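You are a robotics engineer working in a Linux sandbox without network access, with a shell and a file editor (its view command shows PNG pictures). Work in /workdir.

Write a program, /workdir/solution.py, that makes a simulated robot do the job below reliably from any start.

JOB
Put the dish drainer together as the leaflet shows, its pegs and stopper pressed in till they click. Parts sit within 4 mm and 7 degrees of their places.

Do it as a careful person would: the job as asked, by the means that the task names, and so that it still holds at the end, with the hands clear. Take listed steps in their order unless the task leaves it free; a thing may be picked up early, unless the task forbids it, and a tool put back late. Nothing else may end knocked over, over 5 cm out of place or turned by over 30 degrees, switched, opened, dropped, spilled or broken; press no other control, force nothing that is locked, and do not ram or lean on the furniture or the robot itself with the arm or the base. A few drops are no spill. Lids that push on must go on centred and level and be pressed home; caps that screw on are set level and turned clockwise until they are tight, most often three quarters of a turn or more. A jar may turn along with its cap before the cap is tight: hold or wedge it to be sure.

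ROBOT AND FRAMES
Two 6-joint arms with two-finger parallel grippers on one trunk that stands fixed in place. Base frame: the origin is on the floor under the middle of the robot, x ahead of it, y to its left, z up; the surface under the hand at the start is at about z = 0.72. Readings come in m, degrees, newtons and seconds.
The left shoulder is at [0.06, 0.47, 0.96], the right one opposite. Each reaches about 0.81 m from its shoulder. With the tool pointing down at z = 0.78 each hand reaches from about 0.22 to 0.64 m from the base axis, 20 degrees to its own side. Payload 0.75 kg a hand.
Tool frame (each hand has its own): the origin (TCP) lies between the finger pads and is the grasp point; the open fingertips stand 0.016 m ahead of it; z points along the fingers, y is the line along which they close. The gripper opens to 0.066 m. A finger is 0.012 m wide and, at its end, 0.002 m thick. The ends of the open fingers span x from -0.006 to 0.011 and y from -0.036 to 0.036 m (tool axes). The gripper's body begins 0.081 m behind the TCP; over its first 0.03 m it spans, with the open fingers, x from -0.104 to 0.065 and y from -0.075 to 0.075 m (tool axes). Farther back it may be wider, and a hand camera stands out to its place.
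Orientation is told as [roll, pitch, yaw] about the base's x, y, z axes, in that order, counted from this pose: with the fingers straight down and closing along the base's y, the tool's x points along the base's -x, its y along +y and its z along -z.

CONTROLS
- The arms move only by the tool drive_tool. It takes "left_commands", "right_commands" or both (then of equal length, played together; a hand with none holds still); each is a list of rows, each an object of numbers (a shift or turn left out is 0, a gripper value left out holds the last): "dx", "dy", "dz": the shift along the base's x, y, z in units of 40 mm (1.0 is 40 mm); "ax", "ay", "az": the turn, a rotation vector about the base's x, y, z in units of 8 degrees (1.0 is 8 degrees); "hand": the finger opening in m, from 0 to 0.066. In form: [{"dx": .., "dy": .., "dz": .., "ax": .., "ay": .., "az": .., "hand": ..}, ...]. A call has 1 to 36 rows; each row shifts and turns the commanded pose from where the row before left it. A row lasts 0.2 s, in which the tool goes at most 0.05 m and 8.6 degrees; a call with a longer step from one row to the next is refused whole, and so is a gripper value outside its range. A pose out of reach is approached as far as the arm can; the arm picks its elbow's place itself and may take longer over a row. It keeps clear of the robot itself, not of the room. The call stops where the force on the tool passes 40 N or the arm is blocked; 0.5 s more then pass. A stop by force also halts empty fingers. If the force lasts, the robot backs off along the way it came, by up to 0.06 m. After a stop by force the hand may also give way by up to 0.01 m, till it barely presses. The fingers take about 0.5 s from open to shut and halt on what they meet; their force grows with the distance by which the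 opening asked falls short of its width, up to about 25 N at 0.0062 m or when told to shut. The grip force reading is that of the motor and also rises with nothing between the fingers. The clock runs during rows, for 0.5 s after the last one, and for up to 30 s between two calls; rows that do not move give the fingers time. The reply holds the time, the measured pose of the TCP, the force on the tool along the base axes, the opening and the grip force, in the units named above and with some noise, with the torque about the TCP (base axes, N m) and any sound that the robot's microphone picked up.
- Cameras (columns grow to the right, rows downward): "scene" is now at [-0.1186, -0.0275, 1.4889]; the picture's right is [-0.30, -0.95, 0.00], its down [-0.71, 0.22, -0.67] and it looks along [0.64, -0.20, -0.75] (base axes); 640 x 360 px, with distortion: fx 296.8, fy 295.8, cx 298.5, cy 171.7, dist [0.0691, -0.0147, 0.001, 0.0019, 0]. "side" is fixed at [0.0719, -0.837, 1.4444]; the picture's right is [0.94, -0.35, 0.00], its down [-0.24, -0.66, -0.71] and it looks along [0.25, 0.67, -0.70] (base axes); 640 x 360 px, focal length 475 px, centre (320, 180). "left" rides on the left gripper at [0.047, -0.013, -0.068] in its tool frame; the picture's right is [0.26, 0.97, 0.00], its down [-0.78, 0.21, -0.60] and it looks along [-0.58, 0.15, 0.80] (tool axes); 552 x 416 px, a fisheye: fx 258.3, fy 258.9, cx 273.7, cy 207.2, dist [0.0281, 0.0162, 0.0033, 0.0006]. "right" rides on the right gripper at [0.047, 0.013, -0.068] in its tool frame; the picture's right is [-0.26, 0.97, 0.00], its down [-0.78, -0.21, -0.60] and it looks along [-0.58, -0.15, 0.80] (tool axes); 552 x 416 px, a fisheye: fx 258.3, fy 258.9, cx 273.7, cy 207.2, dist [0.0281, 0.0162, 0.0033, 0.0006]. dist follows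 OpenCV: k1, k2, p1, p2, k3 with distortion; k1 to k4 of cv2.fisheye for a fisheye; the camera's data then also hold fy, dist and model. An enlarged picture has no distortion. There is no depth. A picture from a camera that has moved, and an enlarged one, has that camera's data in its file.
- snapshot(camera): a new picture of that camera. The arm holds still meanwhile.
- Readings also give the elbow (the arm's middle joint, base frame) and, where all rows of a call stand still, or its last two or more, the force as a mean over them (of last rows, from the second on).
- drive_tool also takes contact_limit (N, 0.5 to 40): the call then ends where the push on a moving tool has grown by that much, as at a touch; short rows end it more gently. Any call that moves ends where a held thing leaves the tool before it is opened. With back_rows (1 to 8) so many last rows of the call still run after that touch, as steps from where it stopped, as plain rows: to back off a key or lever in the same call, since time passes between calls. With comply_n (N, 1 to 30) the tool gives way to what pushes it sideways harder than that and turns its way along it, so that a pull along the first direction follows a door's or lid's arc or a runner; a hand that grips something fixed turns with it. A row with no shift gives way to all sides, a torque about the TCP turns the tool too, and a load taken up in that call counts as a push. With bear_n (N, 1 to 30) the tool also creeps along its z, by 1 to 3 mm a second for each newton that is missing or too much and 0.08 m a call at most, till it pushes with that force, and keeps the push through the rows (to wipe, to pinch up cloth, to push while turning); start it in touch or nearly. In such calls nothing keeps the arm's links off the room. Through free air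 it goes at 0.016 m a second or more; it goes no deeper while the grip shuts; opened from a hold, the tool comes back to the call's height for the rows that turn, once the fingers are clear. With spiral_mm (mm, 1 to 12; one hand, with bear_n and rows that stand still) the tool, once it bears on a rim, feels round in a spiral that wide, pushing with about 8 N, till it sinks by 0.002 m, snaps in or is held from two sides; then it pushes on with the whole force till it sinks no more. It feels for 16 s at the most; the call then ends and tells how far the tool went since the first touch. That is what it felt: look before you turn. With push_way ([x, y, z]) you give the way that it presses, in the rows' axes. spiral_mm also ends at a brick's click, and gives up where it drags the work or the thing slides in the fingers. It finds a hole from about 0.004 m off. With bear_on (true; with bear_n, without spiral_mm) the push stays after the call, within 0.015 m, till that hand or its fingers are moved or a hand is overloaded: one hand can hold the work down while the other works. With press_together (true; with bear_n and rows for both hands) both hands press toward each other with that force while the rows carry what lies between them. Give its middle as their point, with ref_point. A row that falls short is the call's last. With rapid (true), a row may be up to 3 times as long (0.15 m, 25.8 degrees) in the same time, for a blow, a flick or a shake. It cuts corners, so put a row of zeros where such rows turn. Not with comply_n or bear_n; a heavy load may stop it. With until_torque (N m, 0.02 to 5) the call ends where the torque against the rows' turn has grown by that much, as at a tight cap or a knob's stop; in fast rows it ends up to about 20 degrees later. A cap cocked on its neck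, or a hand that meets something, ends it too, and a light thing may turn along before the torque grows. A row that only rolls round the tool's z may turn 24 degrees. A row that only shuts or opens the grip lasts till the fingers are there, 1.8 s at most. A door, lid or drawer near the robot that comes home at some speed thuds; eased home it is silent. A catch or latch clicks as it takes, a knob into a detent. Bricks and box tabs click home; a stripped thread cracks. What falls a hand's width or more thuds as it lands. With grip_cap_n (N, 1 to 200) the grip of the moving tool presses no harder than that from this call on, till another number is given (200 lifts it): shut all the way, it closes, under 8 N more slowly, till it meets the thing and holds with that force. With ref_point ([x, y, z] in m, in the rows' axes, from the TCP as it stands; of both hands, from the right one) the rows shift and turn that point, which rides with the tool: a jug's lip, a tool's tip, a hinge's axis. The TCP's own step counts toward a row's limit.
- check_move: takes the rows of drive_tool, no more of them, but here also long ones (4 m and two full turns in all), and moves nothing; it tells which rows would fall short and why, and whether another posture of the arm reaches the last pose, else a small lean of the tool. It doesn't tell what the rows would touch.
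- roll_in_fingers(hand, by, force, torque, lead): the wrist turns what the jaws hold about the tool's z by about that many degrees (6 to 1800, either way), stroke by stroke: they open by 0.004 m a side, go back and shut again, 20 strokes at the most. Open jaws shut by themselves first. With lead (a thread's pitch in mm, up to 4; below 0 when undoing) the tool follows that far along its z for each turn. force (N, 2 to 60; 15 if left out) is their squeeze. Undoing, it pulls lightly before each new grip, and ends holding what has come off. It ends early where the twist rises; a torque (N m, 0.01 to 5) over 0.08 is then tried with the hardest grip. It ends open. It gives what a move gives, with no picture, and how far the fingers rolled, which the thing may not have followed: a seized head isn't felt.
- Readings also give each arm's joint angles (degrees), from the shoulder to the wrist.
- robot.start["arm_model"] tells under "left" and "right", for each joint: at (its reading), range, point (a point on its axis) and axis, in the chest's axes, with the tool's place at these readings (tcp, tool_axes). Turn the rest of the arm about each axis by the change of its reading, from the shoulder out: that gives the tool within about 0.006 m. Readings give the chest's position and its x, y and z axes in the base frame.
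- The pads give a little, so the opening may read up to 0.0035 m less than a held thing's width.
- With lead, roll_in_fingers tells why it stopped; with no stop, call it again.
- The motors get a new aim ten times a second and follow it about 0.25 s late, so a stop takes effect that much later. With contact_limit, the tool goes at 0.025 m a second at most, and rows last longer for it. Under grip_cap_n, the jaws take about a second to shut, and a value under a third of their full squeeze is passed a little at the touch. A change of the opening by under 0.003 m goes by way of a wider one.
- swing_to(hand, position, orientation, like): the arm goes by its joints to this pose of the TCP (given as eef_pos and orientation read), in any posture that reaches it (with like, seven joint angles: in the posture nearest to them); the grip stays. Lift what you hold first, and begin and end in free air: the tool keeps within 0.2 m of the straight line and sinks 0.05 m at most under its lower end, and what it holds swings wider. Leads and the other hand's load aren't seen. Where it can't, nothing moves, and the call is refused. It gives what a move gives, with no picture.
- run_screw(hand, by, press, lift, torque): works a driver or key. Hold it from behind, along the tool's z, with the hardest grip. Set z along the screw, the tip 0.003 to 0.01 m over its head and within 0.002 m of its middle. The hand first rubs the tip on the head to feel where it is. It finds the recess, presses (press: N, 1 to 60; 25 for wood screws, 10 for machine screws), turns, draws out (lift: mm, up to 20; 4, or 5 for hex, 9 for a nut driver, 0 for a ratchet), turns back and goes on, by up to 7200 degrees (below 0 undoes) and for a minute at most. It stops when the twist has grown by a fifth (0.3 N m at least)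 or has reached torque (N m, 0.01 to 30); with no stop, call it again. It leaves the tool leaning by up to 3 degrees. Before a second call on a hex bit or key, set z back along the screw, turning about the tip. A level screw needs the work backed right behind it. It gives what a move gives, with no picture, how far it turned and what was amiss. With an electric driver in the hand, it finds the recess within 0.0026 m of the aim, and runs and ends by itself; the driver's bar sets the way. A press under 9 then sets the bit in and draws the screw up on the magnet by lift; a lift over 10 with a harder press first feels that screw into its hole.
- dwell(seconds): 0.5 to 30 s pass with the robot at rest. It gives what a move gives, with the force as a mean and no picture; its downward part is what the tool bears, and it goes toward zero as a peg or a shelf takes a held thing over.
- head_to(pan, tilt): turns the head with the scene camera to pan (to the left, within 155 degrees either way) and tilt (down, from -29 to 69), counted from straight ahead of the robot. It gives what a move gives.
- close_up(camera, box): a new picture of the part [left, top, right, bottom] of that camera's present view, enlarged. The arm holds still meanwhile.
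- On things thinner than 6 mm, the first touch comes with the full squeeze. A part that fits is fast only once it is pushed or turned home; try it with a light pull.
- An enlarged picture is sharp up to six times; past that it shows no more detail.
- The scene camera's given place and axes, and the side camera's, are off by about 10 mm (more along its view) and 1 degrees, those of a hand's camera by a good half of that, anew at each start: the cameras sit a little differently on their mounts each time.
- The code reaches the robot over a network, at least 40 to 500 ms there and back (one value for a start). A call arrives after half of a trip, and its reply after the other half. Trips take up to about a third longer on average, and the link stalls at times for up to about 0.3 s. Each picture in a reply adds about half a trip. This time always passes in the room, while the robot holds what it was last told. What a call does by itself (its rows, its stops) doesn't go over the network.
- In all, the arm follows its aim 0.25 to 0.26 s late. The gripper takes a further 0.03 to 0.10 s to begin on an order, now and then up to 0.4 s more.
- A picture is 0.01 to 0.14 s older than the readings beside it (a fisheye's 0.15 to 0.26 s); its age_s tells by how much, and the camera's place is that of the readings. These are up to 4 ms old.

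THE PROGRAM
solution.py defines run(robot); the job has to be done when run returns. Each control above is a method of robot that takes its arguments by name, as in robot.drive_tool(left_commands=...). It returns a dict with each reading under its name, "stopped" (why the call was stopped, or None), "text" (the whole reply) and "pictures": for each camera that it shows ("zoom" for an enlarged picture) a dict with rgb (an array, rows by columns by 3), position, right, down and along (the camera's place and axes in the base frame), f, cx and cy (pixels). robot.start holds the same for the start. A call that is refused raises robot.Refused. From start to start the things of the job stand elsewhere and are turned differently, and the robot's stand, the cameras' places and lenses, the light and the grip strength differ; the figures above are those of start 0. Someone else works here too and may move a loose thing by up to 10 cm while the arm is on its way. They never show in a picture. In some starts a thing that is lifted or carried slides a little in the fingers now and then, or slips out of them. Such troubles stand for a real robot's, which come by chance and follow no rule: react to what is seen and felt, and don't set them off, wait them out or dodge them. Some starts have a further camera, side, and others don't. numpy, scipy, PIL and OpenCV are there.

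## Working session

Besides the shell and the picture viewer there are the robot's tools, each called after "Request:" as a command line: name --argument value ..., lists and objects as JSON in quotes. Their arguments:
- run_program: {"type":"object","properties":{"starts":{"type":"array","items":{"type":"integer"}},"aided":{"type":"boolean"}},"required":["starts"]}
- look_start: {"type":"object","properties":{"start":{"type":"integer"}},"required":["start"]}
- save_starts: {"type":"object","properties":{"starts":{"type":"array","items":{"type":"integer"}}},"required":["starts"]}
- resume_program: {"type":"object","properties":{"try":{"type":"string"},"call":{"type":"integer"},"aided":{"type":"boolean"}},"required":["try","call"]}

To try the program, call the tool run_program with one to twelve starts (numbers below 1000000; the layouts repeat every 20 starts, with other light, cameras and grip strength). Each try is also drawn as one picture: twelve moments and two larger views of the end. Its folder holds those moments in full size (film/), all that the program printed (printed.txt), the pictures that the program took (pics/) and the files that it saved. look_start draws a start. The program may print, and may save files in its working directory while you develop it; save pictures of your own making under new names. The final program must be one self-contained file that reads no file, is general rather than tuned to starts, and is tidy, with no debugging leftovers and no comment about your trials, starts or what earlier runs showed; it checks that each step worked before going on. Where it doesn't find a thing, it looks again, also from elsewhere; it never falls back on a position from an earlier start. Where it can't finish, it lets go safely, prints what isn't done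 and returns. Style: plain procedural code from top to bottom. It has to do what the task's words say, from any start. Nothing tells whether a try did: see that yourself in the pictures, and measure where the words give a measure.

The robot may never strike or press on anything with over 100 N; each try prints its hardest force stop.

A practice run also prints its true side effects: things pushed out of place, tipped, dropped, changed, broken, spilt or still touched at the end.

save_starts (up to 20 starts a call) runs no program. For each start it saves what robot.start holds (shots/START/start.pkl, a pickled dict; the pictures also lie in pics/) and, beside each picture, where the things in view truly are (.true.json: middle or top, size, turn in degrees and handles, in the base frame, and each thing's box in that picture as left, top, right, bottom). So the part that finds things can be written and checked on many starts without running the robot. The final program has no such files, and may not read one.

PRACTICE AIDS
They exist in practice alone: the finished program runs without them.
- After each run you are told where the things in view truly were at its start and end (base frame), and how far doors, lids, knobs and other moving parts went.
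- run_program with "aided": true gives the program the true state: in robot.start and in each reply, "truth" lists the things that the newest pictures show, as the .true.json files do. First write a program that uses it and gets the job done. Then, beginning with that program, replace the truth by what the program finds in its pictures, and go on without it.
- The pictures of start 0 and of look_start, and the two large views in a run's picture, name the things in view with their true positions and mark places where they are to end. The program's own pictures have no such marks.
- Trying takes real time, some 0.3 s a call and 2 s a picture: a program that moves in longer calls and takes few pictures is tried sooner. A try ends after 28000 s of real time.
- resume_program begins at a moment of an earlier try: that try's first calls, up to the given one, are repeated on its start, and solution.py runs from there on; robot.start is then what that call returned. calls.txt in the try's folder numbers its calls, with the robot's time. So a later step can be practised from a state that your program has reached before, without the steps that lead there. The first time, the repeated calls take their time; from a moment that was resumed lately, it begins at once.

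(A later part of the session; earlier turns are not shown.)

Request:
run_program --starts '[304,305,306,311,313,315,317,318,307,302,312,314]' --aided true

```text
start 304: the program ran to its end; ended at 1111 s after 583 calls; force stops 0; side effects: none; picture: runs/025_start304/film.png
truly, at the start (base frame, m): bamboo rail middle [0.373, 0.347, 0.742], turned 92.0 degrees; bamboo rail middle [0.37, -0.065, 0.742], turned -92.0 degrees; plate hoop middle [0.452, 0.35, 0.779], turned -90.0 degrees; plate hoop middle [0.49, 0.35, 0.779], turned -90.0 degrees; plate hoop middle [0.528, 0.35, 0.779], turned -90.0 degrees; plate hoop middle [0.566, 0.35, 0.779], turned -90.0 degrees; plate hoop middle [0.604, 0.35, 0.779], turned -90.0 degrees; plate hoop middle [0.642, 0.35, 0.779], turned -90.0 degrees; cutlery cup middle [0.413, -0.359, 0.773], turned 61.0 degrees; cup divider middle [0.485, -0.175, 0.786], turned -90.0 degrees; glass peg middle [0.62, -0.275, 0.792], turned -90.0 degrees; glass peg middle [0.56, -0.275, 0.792], turned -90.0 degrees; glass peg middle [0.5, -0.275, 0.792], turned -90.0 degrees; drain stopper middle [0.308, -0.213, 0.734], turned -162.0 degrees; oak work board middle [0.495, 0.07, 0.735], turned -90.0 degrees; drainer base middle [0.535, 0.07, 0.742], turned -90.0 degrees
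truly, at the end (base frame, m): bamboo rail middle [0.457, 0.11, 0.747], turned 90.0 degrees; bamboo rail middle [0.557, 0.11, 0.747], turned -90.0 degrees; plate hoop middle [0.507, 0.125, 0.784], turned 0.0 degrees; plate hoop middle [0.507, 0.023, 0.784], turned 0.0 degrees; plate hoop middle [0.508, 0.057, 0.784], turned 0.0 degrees; plate hoop middle [0.507, 0.095, 0.784], turned 0.0 degrees; plate hoop middle [0.507, 0.159, 0.784], turned 0.0 degrees; plate hoop middle [0.507, 0.194, 0.784], turned 0.0 degrees; cutlery cup middle [0.572, -0.046, 0.782], turned -90.0 degrees; cup divider middle [0.572, -0.045, 0.795], turned -89.0 degrees; glass peg middle [0.613, 0.029, 0.797], turned -121.0 degrees; glass peg middle [0.613, 0.11, 0.797], turned -31.0 degrees; glass peg middle [0.613, 0.19, 0.797], turned 46.0 degrees; drain stopper middle [0.465, -0.046, 0.751], turned -102.0 degrees
[583 1105s] The dish drainer is put together.
[583 1105s] cpu 129

start 305: the program ran to its end; ended at 1189 s after 608 calls; force stops 0; side effects: none; picture: runs/025_start305/film.png
truly, at the start (base frame, m): bamboo rail middle [0.346, 0.267, 0.742], turned 75.0 degrees; bamboo rail middle [0.37, -0.115, 0.742], turned -92.0 degrees; plate hoop middle [0.452, 0.3, 0.779], turned -90.0 degrees; plate hoop middle [0.49, 0.3, 0.779], turned -90.0 degrees; plate hoop middle [0.528, 0.3, 0.779], turned -90.0 degrees; plate hoop middle [0.566, 0.3, 0.779], turned -90.0 degrees; plate hoop middle [0.604, 0.3, 0.779], turned -90.0 degrees; plate hoop middle [0.642, 0.3, 0.779], turned -90.0 degrees; cutlery cup middle [0.561, -0.41, 0.773], turned 147.0 degrees; cup divider middle [0.485, -0.225, 0.786], turned -90.0 degrees; glass peg middle [0.62, -0.325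, 0.792], turned -90.0 degrees; glass peg middle [0.56, -0.325, 0.792], turned -90.0 degrees; glass peg middle [0.5, -0.325, 0.792], turned -90.0 degrees; drain stopper middle [0.35, -0.289, 0.744], turned -29.0 degrees
truly, at the end (base frame, m): bamboo rail middle [0.457, 0.059, 0.747], turned 90.0 degrees; bamboo rail middle [0.557, 0.059, 0.747], turned -90.0 degrees; plate hoop middle [0.508, 0.075, 0.784], turned 0.0 degrees; plate hoop middle [0.507, 0.04, 0.784], turned 0.0 degrees; plate hoop middle [0.508, -0.026, 0.784], turned 0.0 degrees; plate hoop middle [0.507, 0.011, 0.784], turned 0.0 degrees; plate hoop middle [0.508, 0.111, 0.784], turned 0.0 degrees; plate hoop middle [0.507, 0.143, 0.784], turned 0.0 degrees; cutlery cup middle [0.572, -0.096, 0.782], turned 90.0 degrees; cup divider middle [0.573, -0.096, 0.795], turned 90.0 degrees; glass peg middle [0.614, -0.02, 0.797], turned -89.0 degrees; glass peg middle [0.613, 0.14, 0.797], turned -3.0 degrees; glass peg middle [0.613, 0.06, 0.797], turned 30.0 degrees; drain stopper middle [0.466, -0.096, 0.751], turned -13.0 degrees
[608 1183s] The dish drainer is put together.
[608 1183s] cpu 179

start 306: the program ran to its end; ended at 1344 s after 649 calls; force stops 0; side effects: none; picture: runs/025_start306/film.png
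truly, at the start (base frame, m): bamboo rail middle [0.307, 0.07, 0.732], turned -87.0 degrees; bamboo rail middle [0.376, -0.078, 0.742], turned 98.0 degrees; plate hoop middle [0.452, 0.3, 0.779], turned -90.0 degrees; plate hoop middle [0.49, 0.3, 0.779], turned -90.0 degrees; plate hoop middle [0.528, 0.3, 0.779], turned -90.0 degrees; plate hoop middle [0.566, 0.3, 0.779], turned -90.0 degrees; plate hoop middle [0.604, 0.3, 0.779], turned -90.0 degrees; plate hoop middle [0.642, 0.3, 0.779], turned -90.0 degrees; cutlery cup middle [0.642, -0.248, 0.777], turned -108.0 degrees; cup divider middle [0.485, -0.225, 0.786], turned -90.0 degrees; glass peg middle [0.62, -0.325, 0.792], turned -90.0 degrees; glass peg middle [0.56, -0.325, 0.792], turned -90.0 degrees; glass peg middle [0.5, -0.325, 0.792], turned -90.0 degrees; drain stopper middle [0.313, -0.236, 0.734], turned 2.0 degrees; oak work board middle [0.495, 0.02, 0.735], turned -90.0 degrees; drainer base middle [0.535, 0.02, 0.742], turned -90.0 degrees
truly, at the end (base frame, m): bamboo rail middle [0.558, 0.06, 0.747], turned -90.0 degrees; bamboo rail middle [0.458, 0.06, 0.747], turned 90.0 degrees; plate hoop middle [0.508, 0.074, 0.784], turned 0.0 degrees; plate hoop middle [0.507, 0.011, 0.784], turned 0.0 degrees; plate hoop middle [0.507, -0.025, 0.784], turned 0.0 degrees; plate hoop middle [0.507, 0.043, 0.784], turned 0.0 degrees; plate hoop middle [0.508, 0.113, 0.784], turned 0.0 degrees; plate hoop middle [0.508, 0.147, 0.784], turned -180.0 degrees; cutlery cup middle [0.572, -0.096, 0.782], turned -90.0 degrees; cup divider middle [0.573, -0.097, 0.795], turned -90.0 degrees; glass peg middle [0.613, -0.02, 0.797], turned -89.0 degrees; glass peg middle [0.613, 0.14, 0.797], turned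 2.0 degrees; glass peg middle [0.613, 0.06, 0.797], turned -104.0 degrees; drain stopper middle [0.465, -0.096, 0.751], turned 63.0 degrees
[649 1336s] The dish drainer is put together.
[649 1336s] cpu 172

start 311: the program ran to its end; ended at 1269 s after 571 calls; force stops 0; side effects: none; picture: runs/025_start311/film.png
truly, at the start (base frame, m): bamboo rail middle [0.305, 0.229, 0.742], turned -98.0 degrees; bamboo rail middle [0.287, -0.214, 0.742], turned 107.0 degrees; plate hoop middle [0.402, 0.3, 0.779], turned -90.0 degrees; plate hoop middle [0.44, 0.3, 0.779], turned -90.0 degrees; plate hoop middle [0.478, 0.3, 0.779], turned -90.0 degrees; plate hoop middle [0.516, 0.3, 0.779], turned -90.0 degrees; plate hoop middle [0.554, 0.3, 0.779], turned -90.0 degrees; plate hoop middle [0.592, 0.3, 0.779], turned -90.0 degrees; cutlery cup middle [0.574, -0.227, 0.777], turned -5.0 degrees; cup divider middle [0.435, -0.225, 0.786], turned -90.0 degrees; glass peg middle [0.57, -0.325, 0.792], turned -90.0 degrees; glass peg middle [0.51, -0.325, 0.792], turned -90.0 degrees; glass peg middle [0.45, -0.325, 0.792], turned -90.0 degrees; drain stopper middle [0.296, -0.032, 0.744], turned -175.0 degrees; oak work board middle [0.445, 0.02, 0.735], turned -90.0 degrees; drainer base middle [0.485, 0.02, 0.742], turned -90.0 degrees
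truly, at the end (base frame, m): bamboo rail middle [0.407, 0.059, 0.747], turned -90.0 degrees; bamboo rail middle [0.507, 0.06, 0.747], turned 90.0 degrees; plate hoop middle [0.458, 0.041, 0.784], turned 0.0 degrees; plate hoop middle [0.458, 0.076, 0.784], turned 0.0 degrees; plate hoop middle [0.458, -0.023, 0.784], turned 0.0 degrees; plate hoop middle [0.457, 0.109, 0.784], turned 0.0 degrees; plate hoop middle [0.457, 0.011, 0.784], turned 0.0 degrees; plate hoop middle [0.457, 0.143, 0.784], turned -180.0 degrees; cutlery cup middle [0.523, -0.096, 0.782], turned -90.0 degrees; cup divider middle [0.523, -0.095, 0.795], turned -90.0 degrees; glass peg middle [0.564, 0.06, 0.797], turned -103.0 degrees; glass peg middle [0.564, 0.14, 0.798], turned -76.0 degrees; glass peg middle [0.564, -0.02, 0.797], turned -102.0 degrees; drain stopper middle [0.416, -0.096, 0.751], turned 171.0 degrees
[571 1260s] The dish drainer is put together.
[571 1260s] cpu 125

start 313: the program ran to its end; ended at 1136 s after 569 calls; force stops 0; side effects: none; picture: runs/025_start313/film.png
truly, at the start (base frame, m): bamboo rail middle [0.284, 0.185, 0.742], turned 72.0 degrees; bamboo rail middle [0.282, -0.123, 0.742], turned 85.0 degrees; plate hoop middle [0.402, 0.3, 0.779], turned -90.0 degrees; plate hoop middle [0.44, 0.3, 0.779], turned -90.0 degrees; plate hoop middle [0.478, 0.3, 0.779], turned -90.0 degrees; plate hoop middle [0.516, 0.3, 0.779], turned -90.0 degrees; plate hoop middle [0.554, 0.3, 0.779], turned -90.0 degrees; plate hoop middle [0.592, 0.3, 0.779], turned -90.0 degrees; cutlery cup middle [0.647, -0.282, 0.767], turned 2.0 degrees; cup divider middle [0.435, -0.225, 0.786], turned -90.0 degrees; glass peg middle [0.57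, -0.325, 0.792], turned -90.0 degrees; glass peg middle [0.51, -0.325, 0.792], turned -90.0 degrees; glass peg middle [0.45, -0.325, 0.792], turned -90.0 degrees; drain stopper middle [0.293, -0.338, 0.744], turned -73.0 degrees; oak work board middle [0.445, 0.02, 0.735], turned -90.0 degrees; drainer base middle [0.485, 0.02, 0.742], turned -90.0 degrees
truly, at the end (base frame, m): bamboo rail middle [0.408, 0.06, 0.747], turned 90.0 degrees; bamboo rail middle [0.508, 0.06, 0.747], turned 90.0 degrees; plate hoop middle [0.459, 0.009, 0.784], turned 0.0 degrees; plate hoop middle [0.459, 0.04, 0.784], turned 0.0 degrees; plate hoop middle [0.459, -0.025, 0.784], turned 0.0 degrees; plate hoop middle [0.458, 0.076, 0.784], turned 0.0 degrees; plate hoop middle [0.458, 0.111, 0.784], turned 0.0 degrees; plate hoop middle [0.458, 0.145, 0.784], turned 0.0 degrees; cutlery cup middle [0.523, -0.095, 0.782], turned -90.0 degrees; cup divider middle [0.523, -0.095, 0.795], turned -90.0 degrees; glass peg middle [0.564, 0.06, 0.798], turned 30.0 degrees; glass peg middle [0.564, 0.14, 0.798], turned -61.0 degrees; glass peg middle [0.564, -0.02, 0.797], turned -102.0 degrees; drain stopper middle [0.416, -0.096, 0.751], turned -72.0 degrees
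[569 1128s] The dish drainer is put together.
[569 1128s] cpu 131

start 315: the program ran to its end; ended at 1250 s after 582 calls; force stops 0; side effects: none; picture: runs/025_start315/film.png
truly, at the start (base frame, m): bamboo rail middle [0.319, 0.132, 0.742], turned 94.0 degrees; bamboo rail middle [0.326, -0.155, 0.742], turned -82.0 degrees; plate hoop middle [0.402, 0.3, 0.779], turned -90.0 degrees; plate hoop middle [0.44, 0.3, 0.779], turned -90.0 degrees; plate hoop middle [0.478, 0.3, 0.779], turned -90.0 degrees; plate hoop middle [0.516, 0.3, 0.779], turned -90.0 degrees; plate hoop middle [0.554, 0.3, 0.779], turned -90.0 degrees; plate hoop middle [0.592, 0.3, 0.779], turned -90.0 degrees; cutlery cup middle [0.558, -0.416, 0.773], turned 164.0 degrees; cup divider middle [0.435, -0.225, 0.786], turned -90.0 degrees; glass peg middle [0.57, -0.325, 0.792], turned -90.0 degrees; glass peg middle [0.51, -0.325, 0.792], turned -90.0 degrees; glass peg middle [0.45, -0.325, 0.792], turned -90.0 degrees; drain stopper middle [0.662, -0.314, 0.734], turned -2.0 degrees; oak work board middle [0.445, 0.02, 0.735], turned -90.0 degrees; drainer base middle [0.485, 0.02, 0.742], turned -90.0 degrees
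truly, at the end (base frame, m): bamboo rail middle [0.407, 0.06, 0.747], turned 90.0 degrees; bamboo rail middle [0.507, 0.06, 0.747], turned -90.0 degrees; plate hoop middle [0.457, 0.041, 0.784], turned 0.0 degrees; plate hoop middle [0.457, 0.077, 0.784], turned 0.0 degrees; plate hoop middle [0.457, 0.111, 0.784], turned 0.0 degrees; plate hoop middle [0.457, -0.027, 0.784], turned 0.0 degrees; plate hoop middle [0.457, 0.011, 0.784], turned 0.0 degrees; plate hoop middle [0.456, 0.143, 0.784], turned 0.0 degrees; cutlery cup middle [0.522, -0.096, 0.782], turned 90.0 degrees; cup divider middle [0.523, -0.096, 0.795], turned -90.0 degrees; glass peg middle [0.563, 0.141, 0.797], turned -16.0 degrees; glass peg middle [0.563, -0.02, 0.797], turned -103.0 degrees; glass peg middle [0.563, 0.06, 0.797], turned 48.0 degrees; drain stopper middle [0.416, -0.096, 0.751], turned 163.0 degrees
[582 1242s] The dish drainer is put together.
[582 1242s] cpu 131

start 317: the program ran to its end; ended at 1179 s after 579 calls; force stops 0; side effects: none; picture: runs/025_start317/film.png
truly, at the start (base frame, m): bamboo rail middle [0.32, 0.105, 0.742], turned -87.0 degrees; bamboo rail middle [0.37, -0.337, 0.742], turned 81.0 degrees; plate hoop middle [0.402, 0.25, 0.779], turned -90.0 degrees; plate hoop middle [0.44, 0.25, 0.779], turned -90.0 degrees; plate hoop middle [0.478, 0.25, 0.779], turned -90.0 degrees; plate hoop middle [0.516, 0.25, 0.779], turned -90.0 degrees; plate hoop middle [0.554, 0.25, 0.779], turned -90.0 degrees; plate hoop middle [0.592, 0.25, 0.779], turned -90.0 degrees; cutlery cup middle [0.541, -0.467, 0.773], turned 12.0 degrees; cup divider middle [0.435, -0.275, 0.786], turned -90.0 degrees; glass peg middle [0.57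, -0.375, 0.792], turned -90.0 degrees; glass peg middle [0.51, -0.375, 0.792], turned -90.0 degrees; glass peg middle [0.45, -0.375, 0.792], turned -90.0 degrees; drain stopper middle [0.306, -0.35, 0.744], turned -122.0 degrees; drainer base middle [0.485, -0.03, 0.742], turned -90.0 degrees; oak work board middle [0.445, -0.03, 0.735], turned -90.0 degrees
truly, at the end (base frame, m): bamboo rail middle [0.407, 0.01, 0.747], turned -90.0 degrees; bamboo rail middle [0.507, 0.01, 0.747], turned 90.0 degrees; plate hoop middle [0.458, -0.078, 0.784], turned -180.0 degrees; plate hoop middle [0.458, -0.005, 0.784], turned 0.0 degrees; plate hoop middle [0.457, -0.041, 0.784], turned 0.0 degrees; plate hoop middle [0.457, 0.025, 0.784], turned 0.0 degrees; plate hoop middle [0.457, 0.059, 0.784], turned 0.0 degrees; plate hoop middle [0.457, 0.094, 0.784], turned -180.0 degrees; cutlery cup middle [0.522, -0.146, 0.782], turned 90.0 degrees; cup divider middle [0.522, -0.146, 0.795], turned -90.0 degrees; glass peg middle [0.563, 0.01, 0.797], turned -89.0 degrees; glass peg middle [0.563, 0.09, 0.798], turned -50.0 degrees; glass peg middle [0.563, -0.07, 0.797], turned -28.0 degrees; drain stopper middle [0.415, -0.146, 0.751], turned -77.0 degrees
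[579 1172s] The dish drainer is put together.
[579 1172s] cpu 129

start 318: the program ran to its end; ended at 1701 s after 798 calls; force stops 0; side effects: drainer cup is still touched; picture: runs/025_start318/film.png
truly, at the start (base frame, m): bamboo rail middle [0.331, 0.317, 0.742], turned -82.0 degrees; bamboo rail middle [0.32, -0.065, 0.742], turned -92.0 degrees; plate hoop middle [0.402, 0.35, 0.779], turned -90.0 degrees; plate hoop middle [0.44, 0.35, 0.779], turned -90.0 degrees; plate hoop middle [0.478, 0.35, 0.779], turned -90.0 degrees; plate hoop middle [0.516, 0.35, 0.779], turned -90.0 degrees; plate hoop middle [0.554, 0.35, 0.779], turned -90.0 degrees; plate hoop middle [0.592, 0.35, 0.779], turned -90.0 degrees; cutlery cup middle [0.389, -0.368, 0.773], turned 127.0 degrees; cup divider middle [0.435, -0.175, 0.786], turned -90.0 degrees; glass peg middle [0.57, -0.275, 0.792], turned -90.0 degrees; glass peg middle [0.51, -0.275, 0.792], turned -90.0 degrees; glass peg middle [0.45, -0.275, 0.792], turned -90.0 degrees; drain stopper middle [0.266, -0.027, 0.736], turned 29.0 degrees; oak work board middle [0.445, 0.07, 0.735], turned -90.0 degrees; drainer base middle [0.485, 0.07, 0.742], turned -90.0 degrees
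truly, at the end (base frame, m): bamboo rail middle [0.408, 0.11, 0.747], turned -90.0 degrees; bamboo rail middle [0.508, 0.11, 0.747], turned -90.0 degrees; plate hoop middle [0.458, 0.059, 0.784], turned 0.0 degrees; plate hoop middle [0.458, 0.093, 0.784], turned 0.0 degrees; plate hoop middle [0.458, 0.129, 0.784], turned 0.0 degrees; plate hoop middle [0.458, 0.16, 0.784], turned 0.0 degrees; plate hoop middle [0.458, 0.025, 0.784], turned 0.0 degrees; plate hoop middle [0.458, 0.195, 0.784], turned 0.0 degrees; cutlery cup middle [0.522, -0.042, 0.796], turned -90.0 degrees; cup divider middle [0.435, -0.175, 0.786], turned -90.0 degrees; glass peg middle [0.564, 0.19, 0.797], turned -19.0 degrees; glass peg middle [0.564, 0.03, 0.797], turned -31.0 degrees; glass peg middle [0.564, 0.11, 0.797], turned -120.0 degrees; drain stopper middle [0.416, -0.046, 0.751], turned -89.0 degrees; drainer base middle [0.486, 0.07, 0.742], turned -90.0 degrees; drainer leaflet middle [0.73, 0.071, 0.853], turned -88.0 degrees
[60 134s] Trouble: the stopper 1 has slipped in the left hand
[83 203s] Trouble: the left arm cannot reach there
[104 267s] Trouble: the stopper 1 is not where it was
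[671 1426s] Trouble: the cup 1 does not find its way in
[735 1565s] Trouble: the cup 1 does not find its way in
[798 1700s] in press_home
    push(hand, tool_over(name, seat, max(height - step, -1.5 * MM)), force)
    ~~~~^^^^^^^^^^^^^^^^^^^^^^^^^^^^^^^^^^^^^^^^^^^^^^^^^^^^^^^^^^^^^^^^^^^
  File "solution.py", line 2435, in g
    out = f(*a, **k)
  File "solution.py", line 2043, in push
    send(hand, [start + step * min(1, k / rows) + lead(hand, q, way) for k in range(1, rows + 3)])
    ~~~~^^^^^^^^^^^^^^^^^^^^^^^^^^^^^^^^^^^^^^^^^^^^^^^^^^^^^^^^^^^^^^^^^^^^^^^^^^^^^^^^^^^^^^^^^^
  File "solution.py", line 758, in send
    reply = take_readings(STATE['robot'].drive_tool(**{hand + '_commands': rows[i:i + 36]}))
                          ~~~~~~~~~~~~~~~~~~~~~~~~~^^^^^^^^^^^^^^^^^^^^^^^^^^^^^^^^^^^^^^^^
  File "solution.py", line 2386, in f
    if DEV['clock'] > DEV.get('cap', 1700): raise RuntimeError('time cap')
                                            ^^^^^^^^^^^^^^^^^^^^^^^^^^^^^^
RuntimeError: time cap

[798 1700s] cpu 214

start 307: the program ran to its end; ended at 1074 s after 615 calls; force stops 0; side effects: none; picture: runs/025_start307/film.png
truly, at the start (base frame, m): bamboo rail middle [0.32, 0.055, 0.742], turned -87.0 degrees; bamboo rail middle [0.266, -0.241, 0.739], turned -101.0 degrees; plate hoop middle [0.402, 0.2, 0.779], turned -90.0 degrees; plate hoop middle [0.44, 0.2, 0.779], turned -90.0 degrees; plate hoop middle [0.478, 0.2, 0.779], turned -90.0 degrees; plate hoop middle [0.516, 0.2, 0.779], turned -90.0 degrees; plate hoop middle [0.554, 0.2, 0.779], turned -90.0 degrees; plate hoop middle [0.592, 0.2, 0.779], turned -90.0 degrees; cutlery cup middle [0.379, -0.453, 0.777], turned -155.0 degrees; cup divider middle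 [0.435, -0.325, 0.786], turned -90.0 degrees; glass peg middle [0.57, -0.425, 0.792], turned -90.0 degrees; glass peg middle [0.51, -0.425, 0.792], turned -90.0 degrees; glass peg middle [0.45, -0.425, 0.792], turned -90.0 degrees; drain stopper middle [0.246, -0.438, 0.732], turned -59.0 degrees; oak work board middle [0.445, -0.08, 0.735], turned -90.0 degrees; drainer base middle [0.485, -0.08, 0.742], turned -90.0 degrees
truly, at the end (base frame, m): bamboo rail middle [0.407, -0.04, 0.747], turned -90.0 degrees; bamboo rail middle [0.507, -0.04, 0.747], turned 90.0 degrees; plate hoop middle [0.458, -0.126, 0.784], turned 180.0 degrees; plate hoop middle [0.458, -0.058, 0.784], turned 0.0 degrees; plate hoop middle [0.458, -0.089, 0.784], turned 0.0 degrees; plate hoop middle [0.457, -0.023, 0.784], turned 0.0 degrees; plate hoop middle [0.457, 0.008, 0.784], turned 180.0 degrees; plate hoop middle [0.457, 0.042, 0.784], turned 180.0 degrees; cutlery cup middle [0.521, -0.196, 0.782], turned -90.0 degrees; cup divider middle [0.522, -0.196, 0.795], turned -90.0 degrees; glass peg middle [0.563, -0.04, 0.797], turned -76.0 degrees; glass peg middle [0.563, 0.04, 0.797], turned -49.0 degrees; glass peg middle [0.563, -0.12, 0.797], turned -74.0 degrees; drain stopper middle [0.415, -0.196, 0.751], turned 167.0 degrees
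[615 1071s] Not done: hoop 4
[615 1071s] cpu 187

start 302: the program ran to its end; ended at 1462 s after 648 calls; force stops 0; side effects: none; picture: runs/025_start302/film.png
truly, at the start (base frame, m): bamboo rail middle [0.37, 0.105, 0.742], turned -87.0 degrees; bamboo rail middle [0.37, -0.165, 0.742], turned -92.0 degrees; plate hoop middle [0.452, 0.25, 0.779], turned -90.0 degrees; plate hoop middle [0.49, 0.25, 0.779], turned -90.0 degrees; plate hoop middle [0.528, 0.25, 0.779], turned -90.0 degrees; plate hoop middle [0.566, 0.25, 0.779], turned -90.0 degrees; plate hoop middle [0.604, 0.25, 0.779], turned -90.0 degrees; plate hoop middle [0.642, 0.25, 0.779], turned -90.0 degrees; cutlery cup middle [0.418, -0.363, 0.777], turned -149.0 degrees; cup divider middle [0.485, -0.275, 0.786], turned -90.0 degrees; glass peg middle [0.62, -0.375, 0.792], turned -90.0 degrees; glass peg middle [0.56, -0.375, 0.792], turned -90.0 degrees; glass peg middle [0.5, -0.375, 0.792], turned -90.0 degrees; drain stopper middle [0.675, -0.336, 0.736], turned -41.0 degrees; oak work board middle [0.495, -0.03, 0.735], turned -90.0 degrees; drainer base middle [0.535, -0.03, 0.742], turned -90.0 degrees
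truly, at the end (base frame, m): bamboo rail middle [0.457, 0.01, 0.747], turned -90.0 degrees; bamboo rail middle [0.557, 0.01, 0.747], turned -90.0 degrees; plate hoop middle [0.507, -0.073, 0.784], turned -180.0 degrees; plate hoop middle [0.507, -0.006, 0.784], turned 0.0 degrees; plate hoop middle [0.507, -0.039, 0.784], turned 0.0 degrees; plate hoop middle [0.506, 0.029, 0.784], turned 0.0 degrees; plate hoop middle [0.506, 0.063, 0.784], turned -180.0 degrees; plate hoop middle [0.484, 0.279, 0.743], turned -141.0 degrees; cutlery cup middle [0.572, -0.146, 0.782], turned -90.0 degrees; cup divider middle [0.572, -0.146, 0.795], turned 90.0 degrees; glass peg middle [0.613, -0.07, 0.797], turned -27.0 degrees; glass peg middle [0.613, 0.09, 0.797], turned -62.0 degrees; glass peg middle [0.613, 0.01, 0.797], turned -104.0 degrees; drain stopper middle [0.465, -0.146, 0.751], turned 82.0 degrees
[62 190s] Trouble: the stopper 1 is not where it was
[372 790s] Trouble: the left arm was stopped: stopped in row 10 (left hand): the held thing left the tool; the commanded pose is now the measured one
[406 881s] Trouble: the left hand has missed the hoop 2
[415 912s] Trouble: the hoop 2 has been moved
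[422 947s] Trouble: the hoop 2 is not where it was
[423 953s] Trouble: the left arm cannot reach there
[424 954s] Trouble: the left arm cannot reach there
[424 954s] GAVE UP ('hoop', 5)
[648 1456s] Not done: hoop 6
[648 1456s] cpu 317

start 312: the program ran to its end; ended at 1702 s after 836 calls; force stops 0; side effects: none; picture: runs/025_start312/film.png
truly, at the start (base frame, m): bamboo rail middle [0.383, 0.138, 0.742], turned -99.0 degrees; bamboo rail middle [0.396, -0.268, 0.742], turned 78.0 degrees; plate hoop middle [0.502, 0.3, 0.779], turned -90.0 degrees; plate hoop middle [0.54, 0.3, 0.779], turned -90.0 degrees; plate hoop middle [0.578, 0.3, 0.779], turned -90.0 degrees; plate hoop middle [0.616, 0.3, 0.779], turned -90.0 degrees; plate hoop middle [0.654, 0.3, 0.779], turned -90.0 degrees; plate hoop middle [0.692, 0.3, 0.779], turned -90.0 degrees; cutlery cup middle [0.768, -0.284, 0.767], turned 43.0 degrees; cup divider middle [0.535, -0.225, 0.786], turned -90.0 degrees; glass peg middle [0.67, -0.325, 0.792], turned -90.0 degrees; glass peg middle [0.61, -0.325, 0.792], turned -90.0 degrees; glass peg middle [0.55, -0.325, 0.792], turned -90.0 degrees; drain stopper middle [0.695, -0.391, 0.736], turned 105.0 degrees; oak work board middle [0.545, 0.02, 0.735], turned -90.0 degrees; drainer base middle [0.585, 0.02, 0.742], turned -90.0 degrees
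truly, at the end (base frame, m): bamboo rail middle [0.469, 0.069, 0.747], turned 91.0 degrees; bamboo rail middle [0.569, 0.071, 0.747], turned -89.0 degrees; plate hoop middle [0.52, 0.02, 0.784], turned 2.0 degrees; plate hoop middle [0.521, -0.014, 0.784], turned 1.0 degrees; plate hoop middle [0.519, 0.088, 0.784], turned 1.0 degrees; plate hoop middle [0.52, 0.054, 0.784], turned -179.0 degrees; plate hoop middle [0.518, 0.121, 0.784], turned -179.0 degrees; plate hoop middle [0.517, 0.155, 0.784], turned -179.0 degrees; cutlery cup middle [0.588, -0.083, 0.782], turned 92.0 degrees; cup divider middle [0.441, -0.487, 0.721], turned -127.0 degrees; glass peg middle [0.627, -0.007, 0.797], turned -88.0 degrees; glass peg middle [0.624, 0.153, 0.797], turned 29.0 degrees; glass peg middle [0.625, 0.073, 0.797], turned 29.0 degrees; drain stopper middle [0.481, -0.086, 0.751], turned 177.0 degrees
truly, parts that move: brown mailer right inner wall turns from 90 (shut) to 0 (open) degrees: 0 at the start, 0 to 0 on the way, 0 at the end
[585 1131s] Trouble: no hand can take the next part
[703 1378s] Trouble: the divider 1 does not find its way in
[743 1475s] Trouble: the divider 1 does not find its way in
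[783 1571s] Trouble: the divider 1 does not find its way in
[823 1668s] Trouble: the divider 1 does not find its way in
[826 1681s] GAVE UP ('divider', 0)
[835 1699s] Trouble: the divider 1 is not where it was
[836 1702s] hand), goal, step))
    ~~~~~~^^^^^^^^^^^^^^^^^^^^^^^^^^^^^^^^^^^^^^^^^^^^^^^^^^^^^^^^
  File "solution.py", line 2428, in follow
    q0 = ARMS[hand]['q']; out = _follow(hand, path, *a, **k)
                                ~~~~~~~^^^^^^^^^^^^^^^^^^^^^
  File "solution.py", line 770, in follow
    send(hand, aims + aims[-1:] * 3 + [path[-1] + lead(hand, path[-1], 0)], opening)
    ~~~~^^^^^^^^^^^^^^^^^^^^^^^^^^^^^^^^^^^^^^^^^^^^^^^^^^^^^^^^^^^^^^^^^^^^^^^^^^^^
  File "solution.py", line 758, in send
    reply = take_readings(STATE['robot'].drive_tool(**{hand + '_commands': rows[i:i + 36]}))
                          ~~~~~~~~~~~~~~~~~~~~~~~~~^^^^^^^^^^^^^^^^^^^^^^^^^^^^^^^^^^^^^^^^
  File "solution.py", line 2386, in f
    if DEV['clock'] > DEV.get('cap', 1700): raise RuntimeError('time cap')
                                            ^^^^^^^^^^^^^^^^^^^^^^^^^^^^^^
RuntimeError: time cap

[836 1702s] cpu 221

start 314: the program ran to its end; ended at 1112 s after 631 calls; force stops 0; side effects: none; picture: runs/025_start314/film.png
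truly, at the start (base frame, m): bamboo rail middle [0.42, 0.105, 0.742], turned -87.0 degrees; bamboo rail middle [0.361, -0.274, 0.732], turned -93.0 degrees; plate hoop middle [0.502, 0.25, 0.779], turned -90.0 degrees; plate hoop middle [0.54, 0.25, 0.779], turned -90.0 degrees; plate hoop middle [0.578, 0.25, 0.779], turned -90.0 degrees; plate hoop middle [0.616, 0.25, 0.779], turned -90.0 degrees; plate hoop middle [0.654, 0.25, 0.779], turned -90.0 degrees; plate hoop middle [0.692, 0.25, 0.779], turned -90.0 degrees; cutlery cup middle [0.574, -0.473, 0.767], turned -125.0 degrees; cup divider middle [0.535, -0.275, 0.786], turned -90.0 degrees; glass peg middle [0.67, -0.375, 0.792], turned -90.0 degrees; glass peg middle [0.61, -0.375, 0.792], turned -90.0 degrees; glass peg middle [0.55, -0.375, 0.792], turned -90.0 degrees; drain stopper middle [0.495, -0.369, 0.744], turned -105.0 degrees; oak work board middle [0.545, -0.03, 0.735], turned -90.0 degrees; drainer base middle [0.585, -0.03, 0.742], turned -90.0 degrees
truly, at the end (base frame, m): bamboo rail middle [0.469, 0.028, 0.747], turned -89.0 degrees; bamboo rail middle [0.569, 0.029, 0.747], turned 91.0 degrees; plate hoop middle [0.52, -0.054, 0.784], turned -179.0 degrees; plate hoop middle [0.52, -0.023, 0.784], turned -179.0 degrees; plate hoop middle [0.519, 0.011, 0.784], turned -179.0 degrees; plate hoop middle [0.519, 0.045, 0.784], turned -179.0 degrees; plate hoop middle [0.518, 0.079, 0.784], turned -179.0 degrees; plate hoop middle [0.518, 0.116, 0.784], turned -179.0 degrees; cutlery cup middle [0.586, -0.127, 0.782], turned -89.0 degrees; cup divider middle [0.586, -0.128, 0.795], turned 91.0 degrees; glass peg middle [0.626, -0.05, 0.797], turned -101.0 degrees; glass peg middle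 [0.623, 0.11, 0.797], turned 14.0 degrees; glass peg middle [0.625, 0.03, 0.797], turned 5.0 degrees; drain stopper middle [0.48, -0.128, 0.751], turned -73.0 degrees
[631 1108s] The dish drainer is put together.
[631 1108s] cpu 155
```

```bash
cd /workdir; awk '/cup., 0/{f=1} f' runs/025_start318/out.txt | cut -c1-210 | head -90
```

```text
[609 1287s] ===== ('cup', 0)
[610 1287s] L166 s:cup1=258/350 odd 0.6   0.1s
[610 1287s] PICK right cup 1 cost 0.7 [ 0.  0. 76.] z [-0.27 -0.11 -0.96] at [ -95.26 -433.77   -4.68] axis [-0.01 -0.1   1.  ]
[614 1294s] L167 r:cup1=222/296 s:cup1=282/342 odd 1.1 r2.8mm/0.56  0.2s
[616 1298s] L168 r:cup1=217/290 odd 0.8 r0.5mm/0.09  0.1s
[617 1302s] peck [ 0.05 -0.09 -0.58]
[618 1302s] L169 r:cup1=234/284 odd 0.6 r0.4mm/0.11  0.2s
[619 1304s] fingers right 0 -> 55.1
[621 1308s] L170 r:cup1=217/278 odd 0.7 r0.3mm/0.07  0.2s
[621 1308s] held 
[621 1308s] ===== ('cup', 0)
[621 1308s] INSERT right cup 1 z [ 0.34  0.03 -0.94] q [  47.   54.   51.  -13.   61. -130.]
[629 1326s] L171 r:tray=80/151 r:rail1=24/41 r:cup1=203/279 s:tray=187/313 s:rail1=92/117 s:cup1=81/115 l:tray=56/141 l:rail1=42/48 l:cup1=206/230 odd 1.4 l2.4mm/0.58 r1.8mm/0.47  2.1s
[629 1326s] held [-1.9  0.2 26.2 -1.9 -0.4 24.8] tilt [0.8 0. ]
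[629 1326s] slant [0.45 0.03 1.  ]
[630 1333s] peck [ 2.6  1.8 21.4  2.6  1.7 21.8] tilt [-0.2 -0.4]
[633 1333s] L172 r:tray=72/135 r:rail1=21/27 r:cup1=199/278 s:tray=134/275 s:rail1=96/118 s:cup1=73/110 l:tray=37/136 l:rail1=43/48 l:cup1=210/236 odd 1.0 l0.1mm/0.03 r0.3mm/0.03  1.9s
[633 1333s] held [ 2.1  4.  21.2  2.1  3.9 21.6] tilt [-0.3 -0.4]
[634 1341s] PECK [ 0.3 -0.1 12.8  0.3 -0.1 13.7] tilt [-0.5 -0.3]
[635 1345s] PECK [ 2.1 -0.7 12.6  2.  -0.7 13.9] tilt [-0.7 -0.3]
[636 1349s] peck [ 2.2 -0.  18.8  2.2 -0.  19.2] tilt [-0.2 -0.3]
[639 1349s] L173 r:tray=78/145 r:rail1=15/32 r:cup1=211/278 s:tray=130/267 s:rail1=93/116 s:cup1=67/110 l:tray=51/139 l:rail1=41/47 l:cup1=213/239 odd 0.9 l0.2mm/0.04 r0.4mm/0.09  1.8s
[639 1349s] held [ 0.6  2.1 19.1  0.6  2.  18.6] tilt [ 0.3 -0.4]
[640 1357s] PECK [ 0.5  0.4 13.2  0.5  0.5 14. ] tilt [-0.5 -0.5]
[641 1361s] PECK [ 0.4  0.9 12.6  0.4  1.3 13.9] tilt [-0.7 -0.5]
[642 1365s] peck [ 3.4  2.  21.9  3.4  2.  22.7] tilt [-0.4 -0.5]
[645 1365s] L174 r:tray=78/133 r:rail1=15/25 r:cup1=212/278 s:tray=146/274 s:rail1=108/123 s:cup1=60/107 l:tray=38/139 l:rail1=44/47 l:cup1=220/238 odd 1.0 l0.1mm/0.02 r0.2mm/0.05  2.8s
[645 1365s] held [ 1.5  3.9 22.4  1.5  4.2 21.4] tilt [ 0.5 -0.6]
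[646 1374s] PECK [-0.3 -3.1 11.  -0.3 -3.1 12.2] tilt [-0.7 -0.1]
[647 1378s] PECK [-2.1  0.3 14.1 -2.1  0.9 15.5] tilt [-0.8 -0.4]
[648 1382s] peck [ 1.7  0.5 17.3  1.7  0.1 17.7] tilt [-0.3 -0.4]
[651 1382s] L175 r:tray=93/140 r:rail1=14/25 r:cup1=207/281 s:tray=132/258 s:rail1=97/114 s:cup1=76/104 l:tray=38/139 l:rail1=43/47 l:cup1=221/241 odd 0.8 l0.1mm/0.02 r0.2mm/0.05  1.7s
[651 1382s] held [ 0.2  2.9 17.5  0.2  2.4 16.8] tilt [ 0.4 -0.5]
[652 1390s] PECK [ 1.2 -0.6 12.4  1.1 -0.4 13.7] tilt [-0.7 -0.5]
[653 1394s] PECK [ 0.7 -0.4 12.1  0.7 -0.2 13.5] tilt [-0.8 -0.3]
[654 1396s] push 1.0 [ 0.9  0.2 13.1  0.9  0.1 13.5] tilt [-0.3 -0.4] [-10.8, -11.7, 3.6]
[655 1399s] push 3.0 [ 0.2  0.9 13.7  0.2  0.3 13.2] tilt [ 0.3 -0.4] [-9.9, -11.1, 3.9]
[659 1400s] L176 r:tray=83/138 r:rail1=11/23 r:cup1=220/281 s:tray=127/253 s:rail1=98/113 s:cup1=67/101 l:tray=36/139 l:rail1=44/47 l:cup1=219/235 odd 0.9 l0.1mm/0.02 r0.1mm/0.06  3.0s
[659 1400s] held [-0.5  3.4 16.  -0.5  2.5 14.6] tilt [ 0.8 -0.6]
[660 1408s] peck [-0.2 -2.5 13.1 -0.2 -2.8 12.7] tilt [0.2 0.2]
[663 1408s] L177 r:tray=68/150 r:rail1=87/103 r:cup1=215/282 s:tray=111/292 s:rail1=97/112 s:cup1=58/92 l:tray=45/140 l:rail1=40/47 l:cup1=217/242 odd 0.7 l0.1mm/0.02 r0.5mm/0.06  1.5s
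[663 1408s] held [-0.7 -0.9 12.8 -0.7 -1.1 12.4] tilt [0.2 0.1]
[664 1416s] PECK [-0.6  2.2 12.8 -0.6  2.5 13.6] tilt [-0.4 -0.4]
[665 1420s] PECK [-0.2  0.7 12.3 -0.2  0.7 13.3] tilt [-0.6 -0.5]
[666 1422s] push 1.0 [ 0.3  0.5 12.3  0.3  0.4 12.7] tilt [-0.2 -0.4] [-10.3, -10.6, 4.3]
[667 1424s] push 3.0 [-0.1  1.3 12.5 -0.1  0.8 12.3] tilt [ 0.2 -0.5] [-2.7, -3.1, 6.4]
[671 1426s] L178 r:tray=65/143 r:rail1=84/94 r:cup1=210/281 s:tray=110/244 s:rail1=98/113 s:cup1=60/96 l:tray=36/139 l:rail1=43/48 l:cup1=211/231 odd 0.5 l0.1mm/0.01 r0.1mm/0.02  1.7s
[671 1426s] held [-0.4  3.9 12.7 -0.4  3.2 12.5] tilt [ 0.1 -0.6]
[671 1426s] PRINT Trouble: the cup 1 does not find its way in
[671 1426s] RECOVER
[674 1441s] ===== ('cup', 0)
[674 1441s] INSERT right cup 1 z [ 0.39  0.02 -0.92] q [  48.   52.   55.  -18.   57. -126.]
[681 1453s] L179 r:tray=71/133 r:rail1=73/89 r:cup1=217/281 s:tray=188/269 s:rail1=98/116 s:cup1=37/90 l:tray=57/143 l:rail1=44/48 l:cup1=186/217 odd 1.0 l0.2mm/0.03 r0.5mm/0.09  1.5s
[681 1453s] held [-0.9  1.7 29.2 -0.9  1.3 29.1] tilt [0.1 0.2]
[681 1453s] slant [0.45 0.01 1.  ]
[682 1460s] peck [ 1.6 -0.7 17.   1.6 -0.5 17. ] tilt [ 0.  -0.2]
[685 1460s] L180 r:tray=74/138 r:rail1=11/27 r:cup1=216/282 s:tray=122/254 s:rail1=94/113 s:cup1=62/97 l:tray=51/139 l:rail1=44/48 l:cup1=214/236 odd 1.1 l0.1mm/0.04 r0.2mm/0.07  1.0s
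[685 1460s] held [ 1.3  1.1 16.8  1.3  1.3 16.9] tilt [-0.  -0.2]
[686 1467s] PECK [-0.1  1.5 13.2 -0.1  1.7 13.9] tilt [-0.4 -0.4]
[687 1471s] PECK [-0.2 -0.  14.7 -0.2 -0.2 15.1] tilt [-0.3 -0.1]
[688 1475s] peck [ 2.6  0.5 23.7  2.6  0.5 24.2] tilt [-0.3 -0.2]
[691 1475s] L181 r:tray=80/126 r:rail1=7/23 r:cup1=221/282 s:tray=158/268 s:rail1=97/116 s:cup1=64/96 l:tray=51/140 l:rail1=43/48 l:cup1=204/228 odd 1.1 l0.1mm/0.02 r0.3mm/0.02  1.0s
[691 1475s] held [ 2.6  2.5 23.7  2.6  2.4 24.3] tilt [-0.3 -0.3]
[692 1482s] PECK [-0.7  0.4 12.9 -0.7  0.8 13.7] tilt [-0.4 -0.3]
[693 1486s] PECK [-0.8  1.6 12.9 -0.8  1.8 14. ] tilt [-0.6 -0.3]
[694 1490s] peck [ 3.2  2.7 21.9  3.2  2.8 22.9] tilt [-0.6 -0.7]
[697 1490s] L182 r:tray=73/126 r:rail1=13/24 r:cup1=223/282 s:tray=126/242 s:rail1=102/121 s:cup1=64/96 l:tray=49/138 l:rail1=44/48 l:cup1=216/234 odd 1.2 l0.1mm/0.02 r0.4mm/0.03  0.9s
[697 1490s] held [ 2.3  4.5 22.   2.3  4.6 22.1] tilt [-0.1 -0.7]
[698 1497s] PECK [ 3.  -1.4 12.3  3.  -1.  14.1] tilt [-1.  -0.2]
[699 1501s] PECK [ 1.  -1.1 12.1  0.9 -0.8 13.3] tilt [-0.7 -0.2]
[700 1503s] push 1.0 [ 1.5  0.6 12.4  1.4  0.2 13.1] tilt [-0.4 -0.3] [-7.1, -8.0, 4.6]
[701 1506s] push 3.0 [ 1.1  1.2 12.1  1.1  0.9 12.4] tilt [-0.1 -0.5] [7.7, 7.4, 11.7]
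[705 1507s] L183 r:tray=62/138 r:rail1=76/86 r:cup1=216/284 s:tray=102/240 s:rail1=94/112 s:cup1=55/90 l:tray=72/138 l:rail1=17/48 l:cup1=209/230 odd 2.0 l0.5mm/0.06 r1.0mm/0.08  1.8s
[705 1507s] held [-0.4  4.  11.7 -0.4  3.5 11.4] tilt [ 0.2 -0.8]
[706 1514s] peck [ 0.7 -0.8 13.8  0.7 -1.1 13.6] tilt [ 0.1 -0.1]
[709 1514s] L184 r:tray=61/137 r:rail1=75/87 r:cup1=212/284 s:tray=104/248 s:rail1=95/111 s:cup1=53/85 l:tray=46/135 l:rail1=40/48 l:cup1=225/241 odd 2.7 l0.6mm/0.06 r0.3mm/0.03  1.5s
[709 1514s] held [ 0.4  1.  14.   0.4  0.8 14. ] tilt [ 0.  -0.1]
[710 1522s] PECK [-1.2 -3.   7.  -1.3 -3.3  7.3] tilt [-0.2  0.2]
[711 1526s] PECK [-0.9  0.8 12.2 -0.9  0.3 12.7] tilt [-0.3 -0.2]
[712 1528s] push 1.0 [-0.3  1.6 12.1 -0.3  1.  12.1] tilt [ 0.  -0.2] [-10.4, -11.4, 3.3]
[713 1531s] push 3.0 [ 0.2  2.5 11.8  0.2  1.9 11.6] tilt [ 0.1 -0.8] [-5.1, -6.9, 7.5]
[717 1532s] L185 r:tray=59/135 r:rail1=76/80 r:cup1=225/284 s:tray=102/237 s:rail1=102/111 s:cup1=61/90 l:tray=46/137 l:rail1=44/48 l:cup1=218/232 odd 0.9 l0.1mm/0.03 r0.3mm/0.03  1.0s
[717 1532s] held [-0.2  4.6 12.3 -0.2  3.8 12. ] tilt [ 0.2 -0.8]
[718 1538s] peck [ 1.4 -0.3 16.9  1.4 -0.3 16.9] tilt [ 0. -0.]
[721 1538s] L186 r:tray=60/131 r:rail1=71/79 r:cup1=224/286 s:tray=129/250 s:rail1=97/113 s:cup1=54/85 l:tray=49/137 l:rail1=44/48 l:cup1=222/239 odd 0.7 l0.1mm/0.01 r0.3mm/0.05  0.8s
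[721 1538s] held [ 1.3  2.1 17.   1.3  2.2 17.2] tilt [-0.1 -0.2]
[722 1545s] PECK [ 2.2  0.7 11.7  2.2  0.5 13.2] tilt [-0.9 -0.3]
[723 1547s] push 1.0 [ 1.7  1.  12.1  1.7  0.5 13.1] tilt [-0.6 -0.4] [-6.1, -6.7, 5.8]
[724 1549s] push 3.0 [-0.9  1.  12.5 -0.9  0.6 11.8] tilt [ 0.4 -0.6] [-8.2, -11.0, 4.1]
[728 1551s] L187 r:tray=65/139 r:rail1=78/95 r:cup1=222/286 s:tray=118/240 s:rail1=95/112 s:cup1=56/88 l:tray=34/138 l:rail1=43/48 l:cup1=215/230 odd 0.7 l0.1mm/0.01 r0.2mm/0.05  1.9s
```

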